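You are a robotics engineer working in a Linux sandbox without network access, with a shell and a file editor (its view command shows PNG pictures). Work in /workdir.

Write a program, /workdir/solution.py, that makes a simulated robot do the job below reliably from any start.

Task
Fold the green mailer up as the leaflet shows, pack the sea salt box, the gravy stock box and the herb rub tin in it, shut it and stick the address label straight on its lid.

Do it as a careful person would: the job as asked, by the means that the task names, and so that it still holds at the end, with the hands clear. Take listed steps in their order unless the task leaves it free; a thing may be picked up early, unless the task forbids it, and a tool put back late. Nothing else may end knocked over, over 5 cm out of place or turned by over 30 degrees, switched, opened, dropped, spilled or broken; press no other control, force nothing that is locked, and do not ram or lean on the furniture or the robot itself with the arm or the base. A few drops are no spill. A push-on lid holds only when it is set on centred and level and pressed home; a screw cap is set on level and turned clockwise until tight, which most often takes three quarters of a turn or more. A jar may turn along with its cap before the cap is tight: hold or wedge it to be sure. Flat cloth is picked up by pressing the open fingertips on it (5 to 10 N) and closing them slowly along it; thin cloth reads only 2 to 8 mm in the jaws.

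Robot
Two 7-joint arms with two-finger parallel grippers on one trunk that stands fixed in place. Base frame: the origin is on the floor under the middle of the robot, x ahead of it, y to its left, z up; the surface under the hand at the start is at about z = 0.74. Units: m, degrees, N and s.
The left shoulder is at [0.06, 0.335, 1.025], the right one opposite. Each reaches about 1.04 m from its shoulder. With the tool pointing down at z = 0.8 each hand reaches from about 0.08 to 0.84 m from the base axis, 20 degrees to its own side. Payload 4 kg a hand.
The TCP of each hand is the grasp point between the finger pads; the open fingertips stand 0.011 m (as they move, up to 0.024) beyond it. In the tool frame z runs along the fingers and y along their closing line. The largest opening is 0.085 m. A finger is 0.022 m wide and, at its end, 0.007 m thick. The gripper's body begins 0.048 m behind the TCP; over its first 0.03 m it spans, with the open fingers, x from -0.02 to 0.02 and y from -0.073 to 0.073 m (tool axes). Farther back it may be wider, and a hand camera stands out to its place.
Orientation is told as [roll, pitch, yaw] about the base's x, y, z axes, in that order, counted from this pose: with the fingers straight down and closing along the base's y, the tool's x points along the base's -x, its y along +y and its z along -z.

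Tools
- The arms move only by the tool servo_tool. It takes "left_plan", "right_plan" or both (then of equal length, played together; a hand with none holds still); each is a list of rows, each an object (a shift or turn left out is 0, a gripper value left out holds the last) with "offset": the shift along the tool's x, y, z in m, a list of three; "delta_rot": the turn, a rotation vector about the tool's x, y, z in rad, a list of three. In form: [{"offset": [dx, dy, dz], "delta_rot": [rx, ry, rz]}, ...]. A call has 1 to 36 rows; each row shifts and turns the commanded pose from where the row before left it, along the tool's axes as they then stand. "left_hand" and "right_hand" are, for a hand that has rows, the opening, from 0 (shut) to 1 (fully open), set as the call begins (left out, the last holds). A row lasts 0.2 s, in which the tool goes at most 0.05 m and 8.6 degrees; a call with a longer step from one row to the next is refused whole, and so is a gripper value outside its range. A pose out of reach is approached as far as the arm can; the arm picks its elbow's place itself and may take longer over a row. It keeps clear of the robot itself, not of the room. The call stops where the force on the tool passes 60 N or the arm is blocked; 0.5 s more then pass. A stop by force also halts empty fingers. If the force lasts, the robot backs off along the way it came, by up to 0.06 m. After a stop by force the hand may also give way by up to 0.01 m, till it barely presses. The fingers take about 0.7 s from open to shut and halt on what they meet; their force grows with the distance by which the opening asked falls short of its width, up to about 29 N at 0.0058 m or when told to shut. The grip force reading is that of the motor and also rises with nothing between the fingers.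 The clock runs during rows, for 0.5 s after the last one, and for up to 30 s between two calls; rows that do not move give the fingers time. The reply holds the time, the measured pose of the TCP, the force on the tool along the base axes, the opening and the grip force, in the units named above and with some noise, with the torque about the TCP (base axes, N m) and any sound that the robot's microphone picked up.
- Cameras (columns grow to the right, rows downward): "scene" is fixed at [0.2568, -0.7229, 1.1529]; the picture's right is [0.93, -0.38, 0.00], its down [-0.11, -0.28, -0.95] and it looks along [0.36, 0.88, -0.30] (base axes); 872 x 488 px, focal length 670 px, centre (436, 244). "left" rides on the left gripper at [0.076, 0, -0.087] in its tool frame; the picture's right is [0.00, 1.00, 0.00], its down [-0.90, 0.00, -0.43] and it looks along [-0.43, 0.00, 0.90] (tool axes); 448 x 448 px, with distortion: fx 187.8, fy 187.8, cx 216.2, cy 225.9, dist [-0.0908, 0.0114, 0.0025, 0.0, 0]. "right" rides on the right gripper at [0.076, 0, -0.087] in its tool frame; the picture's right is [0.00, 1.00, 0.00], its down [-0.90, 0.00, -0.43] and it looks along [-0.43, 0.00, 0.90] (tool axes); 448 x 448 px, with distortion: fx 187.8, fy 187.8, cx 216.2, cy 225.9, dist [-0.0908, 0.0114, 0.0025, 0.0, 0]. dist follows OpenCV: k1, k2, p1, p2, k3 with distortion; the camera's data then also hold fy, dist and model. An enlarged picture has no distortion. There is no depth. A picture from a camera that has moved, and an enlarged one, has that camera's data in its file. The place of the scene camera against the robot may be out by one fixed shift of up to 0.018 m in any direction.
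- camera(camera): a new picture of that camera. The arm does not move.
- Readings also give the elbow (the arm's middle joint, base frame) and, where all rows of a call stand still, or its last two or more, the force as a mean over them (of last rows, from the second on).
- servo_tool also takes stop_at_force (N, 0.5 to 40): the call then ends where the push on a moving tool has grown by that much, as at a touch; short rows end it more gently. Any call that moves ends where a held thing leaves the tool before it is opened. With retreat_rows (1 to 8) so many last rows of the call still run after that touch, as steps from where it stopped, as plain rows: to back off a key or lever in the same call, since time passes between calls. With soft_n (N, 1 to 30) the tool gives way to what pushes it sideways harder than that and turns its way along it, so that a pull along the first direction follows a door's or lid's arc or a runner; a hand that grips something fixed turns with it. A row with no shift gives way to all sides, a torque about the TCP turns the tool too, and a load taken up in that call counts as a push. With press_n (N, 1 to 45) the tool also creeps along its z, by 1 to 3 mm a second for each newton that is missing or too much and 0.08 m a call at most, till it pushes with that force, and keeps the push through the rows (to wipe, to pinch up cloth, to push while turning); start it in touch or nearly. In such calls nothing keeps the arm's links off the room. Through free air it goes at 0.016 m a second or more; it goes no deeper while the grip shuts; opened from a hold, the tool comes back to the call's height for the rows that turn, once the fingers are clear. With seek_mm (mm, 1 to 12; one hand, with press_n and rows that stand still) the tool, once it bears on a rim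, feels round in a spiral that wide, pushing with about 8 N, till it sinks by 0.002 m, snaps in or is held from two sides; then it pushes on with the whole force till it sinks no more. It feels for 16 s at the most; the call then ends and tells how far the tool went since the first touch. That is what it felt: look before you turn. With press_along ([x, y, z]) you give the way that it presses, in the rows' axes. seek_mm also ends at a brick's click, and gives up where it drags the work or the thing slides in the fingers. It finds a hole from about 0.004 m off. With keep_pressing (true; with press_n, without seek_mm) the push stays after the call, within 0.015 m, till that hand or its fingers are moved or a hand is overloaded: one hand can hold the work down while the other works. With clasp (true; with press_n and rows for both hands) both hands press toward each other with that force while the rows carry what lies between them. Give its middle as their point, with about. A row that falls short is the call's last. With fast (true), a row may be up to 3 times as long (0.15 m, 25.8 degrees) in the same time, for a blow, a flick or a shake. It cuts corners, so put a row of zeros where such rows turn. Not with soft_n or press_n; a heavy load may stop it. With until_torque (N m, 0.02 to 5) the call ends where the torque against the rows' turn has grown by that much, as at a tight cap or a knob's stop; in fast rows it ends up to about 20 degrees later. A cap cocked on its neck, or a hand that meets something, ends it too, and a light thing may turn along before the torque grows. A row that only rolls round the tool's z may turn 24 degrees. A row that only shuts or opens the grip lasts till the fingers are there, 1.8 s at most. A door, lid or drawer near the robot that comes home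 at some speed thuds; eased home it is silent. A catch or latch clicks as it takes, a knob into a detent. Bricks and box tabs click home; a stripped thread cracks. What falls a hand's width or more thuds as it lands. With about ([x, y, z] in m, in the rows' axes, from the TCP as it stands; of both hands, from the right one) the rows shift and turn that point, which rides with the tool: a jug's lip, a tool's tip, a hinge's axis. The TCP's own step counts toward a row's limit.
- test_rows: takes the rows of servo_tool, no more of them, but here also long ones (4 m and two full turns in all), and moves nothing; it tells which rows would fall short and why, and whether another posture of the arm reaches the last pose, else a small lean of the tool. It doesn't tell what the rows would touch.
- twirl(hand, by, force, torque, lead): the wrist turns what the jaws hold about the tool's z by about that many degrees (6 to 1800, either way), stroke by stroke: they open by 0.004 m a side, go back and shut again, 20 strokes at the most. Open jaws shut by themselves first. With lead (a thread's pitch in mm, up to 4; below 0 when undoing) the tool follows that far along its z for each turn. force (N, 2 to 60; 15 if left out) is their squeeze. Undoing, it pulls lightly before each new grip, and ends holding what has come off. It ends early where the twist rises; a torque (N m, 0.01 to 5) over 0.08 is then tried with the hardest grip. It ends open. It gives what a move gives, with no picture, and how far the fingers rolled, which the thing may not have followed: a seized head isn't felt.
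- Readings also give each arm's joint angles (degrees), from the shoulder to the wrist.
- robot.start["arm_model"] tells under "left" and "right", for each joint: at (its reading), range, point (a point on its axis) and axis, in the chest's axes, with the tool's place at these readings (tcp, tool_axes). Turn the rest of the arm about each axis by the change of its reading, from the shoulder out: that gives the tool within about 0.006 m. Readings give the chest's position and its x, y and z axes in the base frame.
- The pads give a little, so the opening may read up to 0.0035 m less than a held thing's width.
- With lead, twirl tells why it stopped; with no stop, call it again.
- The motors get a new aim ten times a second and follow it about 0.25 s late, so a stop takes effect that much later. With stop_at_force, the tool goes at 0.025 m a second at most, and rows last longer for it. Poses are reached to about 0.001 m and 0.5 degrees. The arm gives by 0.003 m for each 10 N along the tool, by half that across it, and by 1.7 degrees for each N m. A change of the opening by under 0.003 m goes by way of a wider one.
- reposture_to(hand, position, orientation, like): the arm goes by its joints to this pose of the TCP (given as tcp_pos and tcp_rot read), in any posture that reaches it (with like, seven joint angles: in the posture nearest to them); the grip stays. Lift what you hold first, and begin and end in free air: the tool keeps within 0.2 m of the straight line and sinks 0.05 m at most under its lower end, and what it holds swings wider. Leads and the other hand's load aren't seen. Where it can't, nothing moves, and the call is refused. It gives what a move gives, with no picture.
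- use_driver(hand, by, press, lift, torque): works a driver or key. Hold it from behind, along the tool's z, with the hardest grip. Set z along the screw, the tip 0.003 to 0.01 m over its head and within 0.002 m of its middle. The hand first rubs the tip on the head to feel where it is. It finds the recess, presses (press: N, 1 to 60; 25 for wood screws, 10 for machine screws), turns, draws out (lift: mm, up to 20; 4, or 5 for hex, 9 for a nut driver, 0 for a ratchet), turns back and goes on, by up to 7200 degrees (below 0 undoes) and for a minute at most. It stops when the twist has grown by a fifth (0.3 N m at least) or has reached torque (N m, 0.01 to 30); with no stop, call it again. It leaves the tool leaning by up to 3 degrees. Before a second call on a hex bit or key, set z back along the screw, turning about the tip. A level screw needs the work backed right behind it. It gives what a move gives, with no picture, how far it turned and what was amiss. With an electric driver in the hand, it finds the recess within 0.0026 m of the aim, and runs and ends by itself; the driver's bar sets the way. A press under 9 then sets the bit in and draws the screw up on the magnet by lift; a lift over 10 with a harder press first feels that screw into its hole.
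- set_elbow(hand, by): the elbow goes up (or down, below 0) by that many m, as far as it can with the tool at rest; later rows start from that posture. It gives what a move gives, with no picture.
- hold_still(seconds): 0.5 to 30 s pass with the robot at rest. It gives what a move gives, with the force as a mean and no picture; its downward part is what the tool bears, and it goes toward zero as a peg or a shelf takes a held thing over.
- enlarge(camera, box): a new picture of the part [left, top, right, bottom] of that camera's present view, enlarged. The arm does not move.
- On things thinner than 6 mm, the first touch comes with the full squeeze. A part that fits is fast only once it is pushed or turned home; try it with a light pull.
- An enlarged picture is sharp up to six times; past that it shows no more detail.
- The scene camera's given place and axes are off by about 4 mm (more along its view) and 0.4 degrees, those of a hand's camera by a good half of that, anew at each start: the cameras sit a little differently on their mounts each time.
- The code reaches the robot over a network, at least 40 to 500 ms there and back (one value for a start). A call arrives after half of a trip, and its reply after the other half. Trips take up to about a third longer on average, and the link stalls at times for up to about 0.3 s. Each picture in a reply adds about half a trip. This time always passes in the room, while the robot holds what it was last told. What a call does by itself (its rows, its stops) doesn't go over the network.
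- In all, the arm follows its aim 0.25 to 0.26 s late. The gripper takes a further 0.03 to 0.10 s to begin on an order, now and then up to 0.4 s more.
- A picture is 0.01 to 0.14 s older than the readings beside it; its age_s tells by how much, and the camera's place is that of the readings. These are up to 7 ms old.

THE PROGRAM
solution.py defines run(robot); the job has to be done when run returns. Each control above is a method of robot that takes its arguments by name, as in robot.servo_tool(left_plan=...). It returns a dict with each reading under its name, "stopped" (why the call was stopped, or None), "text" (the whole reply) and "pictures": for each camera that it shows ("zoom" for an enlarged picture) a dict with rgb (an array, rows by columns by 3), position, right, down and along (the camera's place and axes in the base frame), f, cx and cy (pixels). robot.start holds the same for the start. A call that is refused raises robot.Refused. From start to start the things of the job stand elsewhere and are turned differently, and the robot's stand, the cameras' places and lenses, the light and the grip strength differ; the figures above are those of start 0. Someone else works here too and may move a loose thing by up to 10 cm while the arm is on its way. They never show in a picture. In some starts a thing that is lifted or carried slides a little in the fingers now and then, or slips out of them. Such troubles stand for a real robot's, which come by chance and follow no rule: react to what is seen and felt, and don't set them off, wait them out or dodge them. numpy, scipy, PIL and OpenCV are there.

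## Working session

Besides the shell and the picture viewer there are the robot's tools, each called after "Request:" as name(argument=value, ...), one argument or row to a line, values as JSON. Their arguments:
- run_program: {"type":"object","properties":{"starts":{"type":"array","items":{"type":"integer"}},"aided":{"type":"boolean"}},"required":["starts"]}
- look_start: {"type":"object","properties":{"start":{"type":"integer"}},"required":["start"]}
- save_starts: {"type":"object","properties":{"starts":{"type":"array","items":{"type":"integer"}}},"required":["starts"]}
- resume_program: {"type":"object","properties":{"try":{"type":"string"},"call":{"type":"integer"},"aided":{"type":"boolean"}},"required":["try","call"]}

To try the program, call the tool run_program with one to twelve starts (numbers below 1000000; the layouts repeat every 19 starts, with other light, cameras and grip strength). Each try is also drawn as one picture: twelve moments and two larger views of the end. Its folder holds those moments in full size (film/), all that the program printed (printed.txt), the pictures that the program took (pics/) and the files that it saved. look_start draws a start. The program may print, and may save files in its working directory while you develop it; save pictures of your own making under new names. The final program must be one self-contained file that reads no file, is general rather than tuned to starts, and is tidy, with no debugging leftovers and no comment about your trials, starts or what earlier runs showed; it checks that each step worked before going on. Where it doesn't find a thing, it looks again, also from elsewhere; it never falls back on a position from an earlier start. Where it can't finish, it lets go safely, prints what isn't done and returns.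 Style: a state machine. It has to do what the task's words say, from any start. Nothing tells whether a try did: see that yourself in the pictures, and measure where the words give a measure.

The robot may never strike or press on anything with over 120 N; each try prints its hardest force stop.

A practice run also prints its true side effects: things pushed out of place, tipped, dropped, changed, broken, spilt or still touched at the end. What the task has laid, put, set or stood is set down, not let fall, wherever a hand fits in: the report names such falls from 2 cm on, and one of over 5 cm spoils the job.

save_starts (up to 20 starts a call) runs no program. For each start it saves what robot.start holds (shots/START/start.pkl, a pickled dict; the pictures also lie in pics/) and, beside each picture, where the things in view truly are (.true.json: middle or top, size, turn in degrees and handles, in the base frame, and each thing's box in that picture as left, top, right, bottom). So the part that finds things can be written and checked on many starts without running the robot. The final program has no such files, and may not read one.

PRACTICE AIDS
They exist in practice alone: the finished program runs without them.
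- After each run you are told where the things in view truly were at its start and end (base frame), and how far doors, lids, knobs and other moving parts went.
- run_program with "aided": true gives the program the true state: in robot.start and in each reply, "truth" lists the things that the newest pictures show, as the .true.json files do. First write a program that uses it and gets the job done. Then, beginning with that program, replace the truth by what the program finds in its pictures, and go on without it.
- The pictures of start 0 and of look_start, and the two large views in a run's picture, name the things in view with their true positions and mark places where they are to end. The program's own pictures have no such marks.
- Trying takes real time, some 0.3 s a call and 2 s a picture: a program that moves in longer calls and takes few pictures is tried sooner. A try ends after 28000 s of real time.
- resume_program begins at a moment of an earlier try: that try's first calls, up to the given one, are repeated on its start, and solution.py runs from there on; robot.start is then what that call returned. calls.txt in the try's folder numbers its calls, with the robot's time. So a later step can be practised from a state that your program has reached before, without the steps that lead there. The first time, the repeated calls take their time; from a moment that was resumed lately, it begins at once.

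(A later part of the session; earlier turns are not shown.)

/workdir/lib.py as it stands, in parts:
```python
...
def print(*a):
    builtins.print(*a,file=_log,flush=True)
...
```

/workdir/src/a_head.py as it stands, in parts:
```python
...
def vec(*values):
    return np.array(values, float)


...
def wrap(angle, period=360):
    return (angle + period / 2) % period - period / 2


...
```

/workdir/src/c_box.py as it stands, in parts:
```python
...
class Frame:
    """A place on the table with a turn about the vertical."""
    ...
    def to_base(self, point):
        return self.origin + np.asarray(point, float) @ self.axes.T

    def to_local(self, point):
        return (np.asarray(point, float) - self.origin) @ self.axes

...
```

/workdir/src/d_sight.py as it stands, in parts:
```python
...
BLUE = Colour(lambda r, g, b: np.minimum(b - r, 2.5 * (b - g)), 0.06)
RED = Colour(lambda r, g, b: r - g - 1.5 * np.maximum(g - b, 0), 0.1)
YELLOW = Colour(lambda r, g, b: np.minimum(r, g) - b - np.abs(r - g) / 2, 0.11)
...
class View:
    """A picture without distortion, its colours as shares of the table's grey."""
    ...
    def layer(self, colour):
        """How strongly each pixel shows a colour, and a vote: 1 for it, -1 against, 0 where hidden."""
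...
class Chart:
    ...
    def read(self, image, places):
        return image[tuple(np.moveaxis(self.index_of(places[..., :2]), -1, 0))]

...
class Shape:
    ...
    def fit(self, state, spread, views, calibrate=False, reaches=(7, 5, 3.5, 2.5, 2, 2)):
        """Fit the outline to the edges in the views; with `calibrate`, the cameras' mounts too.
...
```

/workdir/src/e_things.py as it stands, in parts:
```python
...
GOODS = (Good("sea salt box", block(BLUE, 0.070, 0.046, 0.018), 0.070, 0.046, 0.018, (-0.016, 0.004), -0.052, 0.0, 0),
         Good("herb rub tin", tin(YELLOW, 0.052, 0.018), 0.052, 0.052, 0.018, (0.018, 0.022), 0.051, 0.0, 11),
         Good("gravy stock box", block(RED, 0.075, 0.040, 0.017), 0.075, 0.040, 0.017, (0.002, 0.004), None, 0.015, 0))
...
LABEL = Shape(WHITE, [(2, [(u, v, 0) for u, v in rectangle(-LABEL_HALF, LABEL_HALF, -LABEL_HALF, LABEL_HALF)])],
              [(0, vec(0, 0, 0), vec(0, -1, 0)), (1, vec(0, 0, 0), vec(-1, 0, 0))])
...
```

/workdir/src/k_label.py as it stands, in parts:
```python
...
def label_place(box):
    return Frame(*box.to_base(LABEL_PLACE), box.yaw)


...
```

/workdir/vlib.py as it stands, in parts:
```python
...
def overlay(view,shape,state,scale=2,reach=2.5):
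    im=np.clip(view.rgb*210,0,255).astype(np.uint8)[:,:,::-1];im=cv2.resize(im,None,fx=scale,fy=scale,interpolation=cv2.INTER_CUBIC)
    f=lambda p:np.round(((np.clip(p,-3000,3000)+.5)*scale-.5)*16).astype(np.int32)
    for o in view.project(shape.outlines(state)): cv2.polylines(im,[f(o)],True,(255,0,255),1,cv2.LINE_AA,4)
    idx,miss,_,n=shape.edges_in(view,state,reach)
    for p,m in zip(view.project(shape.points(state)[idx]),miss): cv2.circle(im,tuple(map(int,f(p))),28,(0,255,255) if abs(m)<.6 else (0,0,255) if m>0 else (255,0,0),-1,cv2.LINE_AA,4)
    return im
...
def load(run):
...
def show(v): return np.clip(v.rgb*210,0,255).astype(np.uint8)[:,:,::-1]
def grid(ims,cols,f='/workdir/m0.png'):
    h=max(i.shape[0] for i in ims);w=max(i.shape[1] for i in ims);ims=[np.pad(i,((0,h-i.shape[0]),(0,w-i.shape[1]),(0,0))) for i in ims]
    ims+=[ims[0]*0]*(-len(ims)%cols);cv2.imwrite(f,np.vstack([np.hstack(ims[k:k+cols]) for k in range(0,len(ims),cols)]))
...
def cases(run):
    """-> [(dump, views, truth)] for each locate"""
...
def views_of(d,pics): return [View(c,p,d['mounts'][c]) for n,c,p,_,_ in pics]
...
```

```bash
cd /workdir; cat > jumps.py <<'E'
import sys,glob,json,numpy as np
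for f in sorted(sum([glob.glob(f'/workdir/runs/{r}_*/truth.jsonl') for r in sys.argv[1:]],[])):
    last={};out=[]
    for l in open(f):
        n,tag,T=json.loads(l)
        for t in T:
            k=t['name']
            if k in('green mailer','sea salt box','gravy stock box','herb rub tin','label feeder') or not k.startswith(('green mailer','address')):
                c=np.array(t['centre'])
                if k in last and np.linalg.norm(c-last[k][1])>.012 and not tag.startswith('pack the '+k[:4]): out.append(f"{k[:7]}@{last[k][0]}-{n}({tag[:9]}) {np.round((c-last[k][1])[:2]*1e3).astype(int).tolist()}")
                last[k]=n,c
    print(f.split('/')[3],*out,sep='; ')
E
python3 jumps.py 063 064; grep -h 'final label' runs/064_*/log.txt; grep -h hanging runs/064_*/log.txt; grep -h plan runs/064_*/log.txt | grep ' 1$'; grep -h 'saw.*e.,' runs/064_*/log.txt | sed -E "s/.*saw (.....).*'e', '(.*)', np.*/\1\2/" | sort | uniq -c | sort -rn | awk '{printf "%s%s%s ",$1,$2,$3}'
```

```text
063_start1; sea sal@25-26(slide the) [0, 1]; sea sal@26-27(slide the) [73, 52]; sea sal@27-28(slide the) [-1, 0]; green m@37-38(slide the) [-71, 15]
063_start13; gravy s@25-26(slide the) [0, 0]; gravy s@26-27(slide the) [45, 194]; gravy s@27-28(slide the) [3, 0]; green m@37-38(slide the) [-40, -5]
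063_start18; green m@21-22(slide the) [-45, -27]
063_start5; gravy s@25-26(slide the) [1, -1]; gravy s@26-27(slide the) [216, 2]; gravy s@27-28(slide the) [1, 0]; green m@37-38(slide the) [-77, 56]; green m@51-52(slide the) [-76, -50]; green m@342-343(fold the ) [-1, 4]; sea sal@342-343(fold the ) [-1, 6]; gravy s@342-343(fold the ) [-2, 7]; herb ru@342-343(fold the ) [-2, 9]; green m@343-344(fold the ) [1, -2]; gravy s@343-344(fold the ) [2, -3]; herb ru@343-344(fold the ) [1, -1]
064_start1; sea sal@19-20(slide the) [-56, 22]; sea sal@29-30(slide the) [0, 1]; sea sal@30-31(slide the) [131, 29]; sea sal@31-32(slide the) [-4, -2]; green m@41-42(slide the) [-72, 16]; green m@389-409(bring the) [69, 58]
064_start13; gravy s@25-26(slide the) [0, -1]; gravy s@26-27(slide the) [47, 194]; gravy s@27-28(slide the) [0, -1]; green m@37-38(slide the) [-40, -6]
064_start17
064_start18; green m@21-22(slide the) [-44, -27]
064_start5; gravy s@19-20(slide the) [-50, -29]; gravy s@34-35(slide the) [0, -1]; gravy s@35-36(slide the) [282, 36]; gravy s@36-37(slide the) [-1, 2]; green m@46-47(slide the) [-77, 58]; green m@60-61(slide the) [-74, -47]
064_start9; sea sal@25-26(slide the) [0, 0]; sea sal@26-27(slide the) [138, 20]; sea sal@27-28(slide the) [1, 2]; green m@37-38(slide the) [-96, 10]
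  final label [1,0,1] -2.7 s0.97 ('[1,1,0]', -2, 2, '[-2,2]')
  final label [-1,2,1] -0.9 s0.92 ('[-1,2,0]', -1, 2, '[-2,2]')
  final label [-2,2,1] -1.6 s0.97 ('[-2,3,0]', -2, 2, '[-2,2]')
  hanging 432 [6,-1,27] 1 30
  hanging 423 [1,-1,27] 2 29
  hanging 465 [2,0,26] 0 29
  plan z0.7399 at [496,41] -90.6 goal [497,40] 1
  plan z0.7400 at [383,150] -90.2 goal [383,150] 1
  plan z0.7401 at [385,0] -90.0 goal [384,0] 1
  plan z0.7398 at [432,120] -89.7 goal [433,125] 1
  plan z0.7398 at [432,30] -90.0 goal [432,30] 1
4seas[1,-1] 4herb[2,-1] 4gravy[1,-1] 4gravy[0,0] 4addre[1,0] 4addre[0,0] 3seas[0,-1] 3herb[1,0] 3gravy[1,0] 3gravy[0,-1] 3addre[2,1] 3addre[0,1] 2seas[2,1] 2seas[2,-1] 2seas[0,-2] 2seas[-1,1] 2seas[-1,0] 2herb[0,0] 2herb[0,-1] 2herb[-1,-1] 2gravy[0,-2] 2addre[1,-2] 1seas[1,2] 1seas[-2,0] 1seas[-1,-1] 1herb[2,0] 1herb[-1,0] 1gravy[5,0] 1gravy[2,-1] 1gravy[16,-1] 1gravy[1,1] 1gravy[-1,0] 1gravy[-1,-1] 1addre[2,0] 1addre[1,1] 1addre[1,-1] 1addre[0,-2] 1addre[-1,2] 1addre[-1,0] 
```

```bash
cd /workdir; cat > /tmp/v2.py <<'E'
exec(open('/workdir/vlib.py').read())
ims=[]
for run in ('064_start5','064_start13','064_start1'):
    d,pics,T=[c for c in cases(run) if c[0]['tag']=='hanging'][0]
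    V=views_of(d,pics);place=label_place(d['box']);t=T['address label']
    s0=vec(*place.to_base((0.002,0,0.026)),place.yaw,29,0)
    for use in ([0],[0,1],[0,2],[0,1,2]):
        s,doubt,share=LABEL.fit(s0,vec(.006,.006,.003,4,4,4),[V[k] for k in use])
        print(run,use,place.to_local(s[:3])*1e3,(s[3:]-(place.yaw,0,0)).round(1),doubt.round(4)[:4],round(share,2))
    print('   true',place.to_local(t['centre'])*1e3,t['yaw']-place.yaw,t['tilt'])
    ims+=[overlay(v,LABEL,s,1.6)[130:630,150:650] if v.camera!='scene' else overlay(v,LABEL,s,1.6)[100:600,450:950] for v in V]
grid(ims,3)
E
python3 /tmp/v2.py
```

```text
064_start5 [0] [ 4.9755  0.1459 26.2997] [ 0.6 26.1  8.4] [0.0003 0.0014 0.0012 0.6419] 0.91
064_start5 [0, 1] [ 4.6784  0.2041 26.5478] [ 0.4 25.9  8.5] [0.0003 0.0014 0.0011 0.6222] 0.89
064_start5 [0, 2] [ 3.888   0.0619 27.3403] [ 0.3 25.6  9.1] [0.0002 0.0007 0.0004 0.4211] 0.9
064_start5 [0, 1, 2] [ 3.8686  0.0677 27.3586] [ 0.3 25.6  9.1] [0.0002 0.0007 0.0004 0.4215] 0.9
   true [ 2.489   0.3964 26.2082] 0.41292626564427337 29
064_start13 [0] [ 3.3278 -0.1503 28.1825] [ 1.2 27.   9.3] [0.0003 0.0014 0.0012 0.652 ] 0.87
064_start13 [0, 1] [ 3.3505 -0.1679 28.145 ] [ 1.1 27.   9.2] [0.0003 0.0014 0.0012 0.6517] 0.87
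064_start13 [0, 2] [ 2.2854 -0.0624 28.9611] [ 0.6 25.8 10.5] [0.0002 0.0006 0.0003 0.3793] 0.89
064_start13 [0, 1, 2] [ 2.309  -0.0625 28.9557] [ 0.6 25.8 10.5] [0.0002 0.0006 0.0003 0.3796] 0.88
   true [ 1.4681 -0.5666 26.9941] 1.605482252377783 29
064_start1 [0] [ 7.143  -2.1722 29.1895] [ 0.6 26.4 10.9] [0.0003 0.0014 0.0012 0.6302] 0.92
064_start1 [0, 1] [10.2131 -2.5326 26.4988] [ 1.5 27.2  9.5] [0.0004 0.0012 0.001  0.6734] 0.75
064_start1 [0, 2] [ 4.8499 -1.8307 31.0202] [ 0.2 26.  11.5] [0.0002 0.0006 0.0004 0.3821] 0.88
064_start1 [0, 1, 2] [ 4.7479 -1.9198 31.0846] [ 0.3 25.9 11.1] [0.0002 0.0005 0.0003 0.3854] 0.72
   true [ 5.6303 -1.2429 27.0939] 0.9622525932873458 30
```

View /workdir/m0.png

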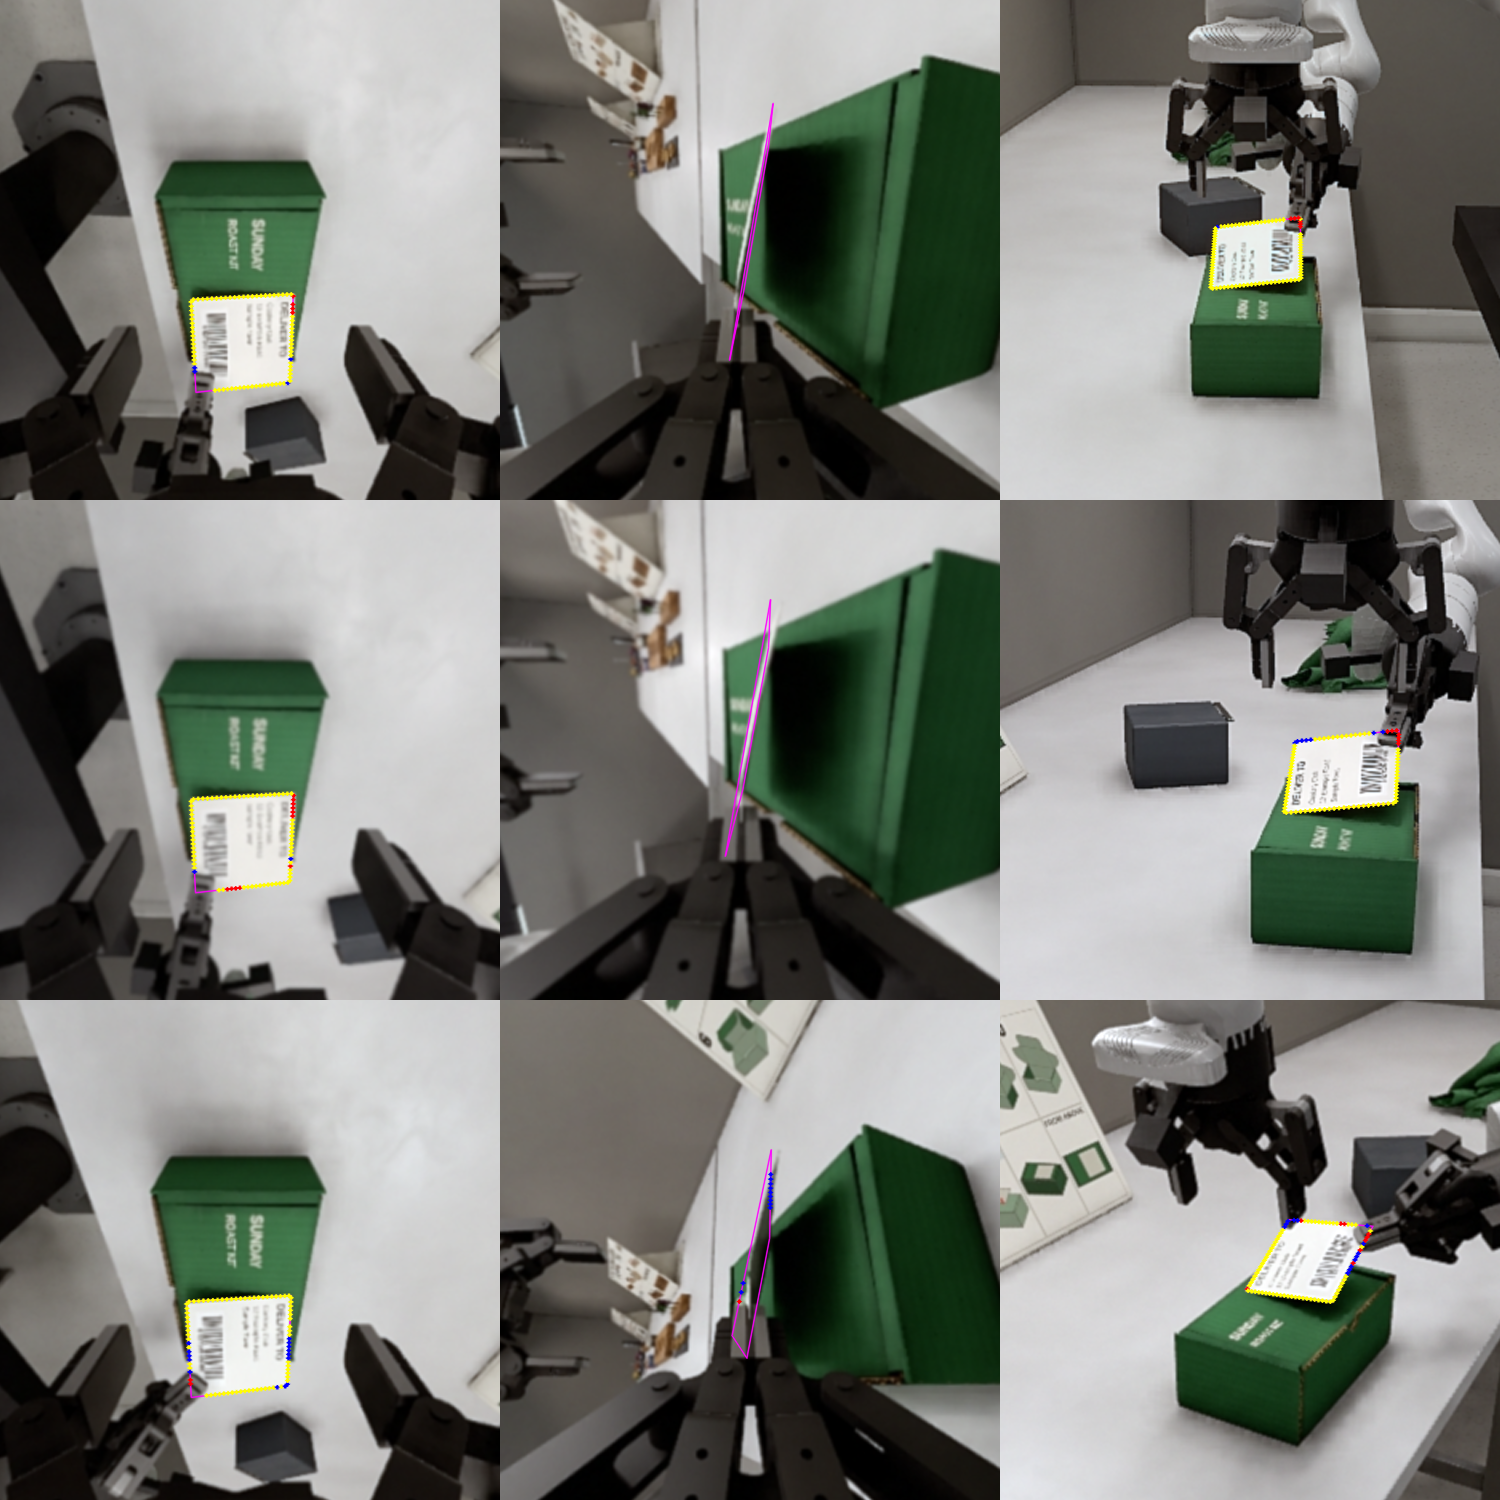

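```bash
cd /workdir; for s in 5 13 1; do echo S$s; grep -E 'peel|lay the|press the' runs/064_start$s/joints.txt | awk '{if($5!=p) printf "%s:%s%s ",$1,$5,$6; p=$5}' | cut -c1-620; echo; done; for s in 5 13 1 18 9; do echo S$s; grep -E 'left ears|raise the left|lock the left' runs/064_start$s/joints.txt | awk '{print $1,$3,$4}' | python3 -c "
import sys
L=[l.split() for l in sys.stdin]
if min(eval(l[1])[5] for l in L)<0: print(' '.join(f'{a}:{b}{c}' for a,b,c in L[:24]))"; done; grep -E 'crease the front' runs/064_start13/joints.txt | awk '{printf "%s:%s%s ",$1,$5,$6}'
```

```text
S5
443:[30,23,13,76,-5,81,-18]1.41 444:[12,19,12,109,-5,53,20]1.42 448:[-44,85,-22,64,-30,107,56]1.06 451:[-41,86,-22,61,-31,107,54]1.06 452:[-41,86,-22,60,-31,107,54]1.06 453:[-42,85,-23,62,-32,107,53]1.07 454:[-45,74,-24,71,-33,108,51]1.15 457:[-45,74,-24,70,-33,108,51]1.15 458:[-11,48,-38,132,-118,41,102]1.31 462:[-7,57,-33,131,-122,45,112]1.26 466:[-5,63,-29,130,-122,48,117]1.22 467:[-5,63,-29,130,-122,49,117]1.22 468:[-5,63,-29,130,-122,48,116]1.22 469:[-5,62,-30,130,-122,48,116]1.23 470:[-10,61,-28,132,-117,49,115]1.23 471:[-22,47,-33,137,-103,45,98]1.32 472:[-22,47,-33,136,-103,45,98]1.31 474:[-22,47,-33,137,

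S13
377:[26,23,6,76,-2,81,-21]1.41 378:[13,31,4,89,-2,60,4]1.38 382:[-33,88,-21,55,-43,103,49]1.05 385:[-30,90,-22,48,-44,105,46]1.03 387:[-30,89,-22,49,-44,105,46]1.03 390:[-30,90,-22,48,-44,105,45]1.03 391:[-32,96,-22,29,-44,117,37]0.98 392:[-33,89,-23,37,-45,115,36]1.03 393:[-31,18,-40,117,15,49,133]1.43 401:[-34,13,-42,112,10,59,138]1.44 402:[6,32,-9,88,5,60,-3]1.38 406:[-36,90,-31,54,-35,100,44]1.03 409:[-34,92,-32,48,-36,102,42]1.02 411:[-34,90,-32,50,-36,101,42]1.03 412:[-38,79,-34,62,-38,100,40]1.10 416:[-6,50,-42,136,-132,42,114]1.30 420:[-2,59,-36,136,-135,50,123]1.25 424:[0,65,-32,135,-134,53,128]1.21 426:

S1
410:[36,23,22,77,-9,81,-14]1.41 411:[9,33,28,89,-17,63,13]1.38 415:[-50,86,-15,56,-51,103,52]1.05 418:[-48,87,-15,55,-52,102,50]1.05 420:[-48,85,-16,56,-52,102,50]1.06 421:[-51,75,-17,64,-53,103,47]1.14 425:[27,48,-6,137,-171,79,112]1.31 429:[28,57,-5,136,-171,87,113]1.25 433:[28,64,-5,134,-170,91,114]1.21 436:[28,64,-5,134,-170,92,114]1.21 437:[28,65,-4,140,-169,99,115]1.20 438:[7,32,-26,144,-173,49,118]1.38 459:[-5,8,-36,134,-149,20,85]1.44 460:[-16,44,-82,75,-136,-95,122]1.33 

S5
142:[47,42,80,120,-48,62,-124]1.33 143:[47,42,80,120,-48,62,-124]1.34 144:[47,42,80,120,-48,62,-124]1.34 145:[47,42,80,120,-48,62,-124]1.34 149:[47,42,80,120,-48,62,-124]1.34 150:[47,42,80,120,-48,62,-124]1.34 151:[47,42,80,120,-48,62,-124]1.34 155:[36,53,72,93,-52,74,-135]1.28 156:[4,68,38,80,-71,94,-124]1.18 157:[10,57,35,126,-95,78,-78]1.25 158:[4,59,38,114,-75,82,-95]1.24 159:[-3,55,43,108,-65,89,-97]1.26 160:[-11,61,38,144,-79,76,-49]1.23 161:[11,59,35,112,-68,83,-109]1.24 162:[3,57,37,121,-74,79,-89]1.25 163:[-5,52,42,114,-62,86,-93]1.28 167:[10,60,34,51,-43,105,-75]1.23 168:[17,48,36,76,-38,96,-67]1.30 169:[32,33,56,116,-36,51,-46]1.38 173:[32,32,56,116,-36,50,-46]1.38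 174:[18,41,40,121,-47,35,-22]1.34 175:[20,41,39,122,-48,34,-24]1.34 176:[-36,42,-41,121,-130,-35,53]1.34 177:[-19,32,-55,110,-148,-55,43]1.39
S13
S1
129:[46,38,60,107,-39,58,-149]1.36 130:[46,38,60,107,-39,58,-149]1.35 131:[46,38,60,107,-39,58,-149]1.36 132:[46,38,60,107,-39,58,-149]1.36 136:[46,38,60,107,-39,58,-149]1.36 137:[46,38,60,107,-39,58,-149]1.36 138:[46,38,60,107,-39,58,-149]1.36 142:[33,51,55,77,-42,72,-157]1.28 143:[5,69,28,67,-70,88,-139]1.17 144:[15,55,23,116,-102,66,-90]1.27 145:[8,57,26,104,-78,73,-110]1.25 146:[1,53,31,101,-69,81,-112]1.28 147:[2,55,25,140,-94,70,-65]1.26 148:[14,59,24,100,-70,77,-125]1.24 149:[7,55,24,112,-78,70,-104]1.27 150:[0,50,30,109,-67,78,-107]1.29 154:[10,66,23,32,-41,105,-90]1.19 155:[16,55,25,56,-38,100,-83]1.26 156:[35,37,48,104,-33,55,-63]1.36 160:[35,37,48,104,-33,55,-63]1.36 161:[26,44,36,110,-39,41,-44]1.32 162:[27,45,36,110,-40,39,-45]1.32 163:[27,45,36,110,-40,39,-45]1.32 164:[28,45,36,110,-40,40,-45]1.32
S18
S9
61:[36,50,15,71,-26,53,-26]1.30 62:[36,50,15,71,-26,53,-26]1.30 63:[36,50,15,71,-26,53,-26]1.30 64:[36,50,15,71,-26,53,-26]1.30 68:[24,21,-34,123,18,40,109]1.42 69:[96,44,22,126,-21,-6,119]1.33 70:[93,44,21,125,-20,-6,120]1.33 71:[89,34,26,121,-14,6,124]1.37 72:[96,40,26,125,-16,-1,117]1.34 
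```

```bash
cd /workdir; cat > /tmp/v3.py <<'E'
exec(open('/workdir/vlib.py').read())
ims=[]
for run in ('064_start5','064_start13','064_start1','064_start18'):
    D=load(run);d=[x for x in D if x[3].startswith('pack the gravy') and x[1]=='left'][-1]
    v=View('left',d[2],np.zeros(6));im=show(v)[130:400,110:390].copy()
    m=np.dstack([(v.layer(c)[1]>0)*255 for c in (BLUE,YELLOW,RED)]).astype(np.uint8);m[v.dark]=80
    ims+=[im,m[130:400,110:390]]
    T=d[4];b=T['green mailer'];F=Frame(*b['centre'][:2],.74,b['yaw'])
    print(run,[(g.name[:4],(F.to_local(T[g.name]['centre'])*1e3).round().tolist(),round(wrap(T[g.name]['yaw']-b['yaw'],180))) for g in GOODS if g.name in T])
grid(ims,4)
E
python3 /tmp/v3.py
```

```text
064_start5 [('sea ', [-53.0, 4.0, 12.0], 89), ('herb', [52.0, 20.0, 12.0], 39), ('grav', [2.0, 1.0, 11.0], -90)]
064_start13 [('sea ', [-53.0, 3.0, 12.0], -90), ('herb', [51.0, 21.0, 12.0], 84), ('grav', [2.0, 4.0, 11.0], 89)]
064_start1 [('sea ', [-52.0, 4.0, 12.0], -90), ('herb', [48.0, 21.0, 12.0], -60), ('grav', [2.0, 1.0, 11.0], -90)]
064_start18 [('sea ', [-57.0, 3.0, 12.0], 88), ('herb', [50.0, 21.0, 12.0], -77), ('grav', [4.0, 3.0, 11.0], -90)]
```

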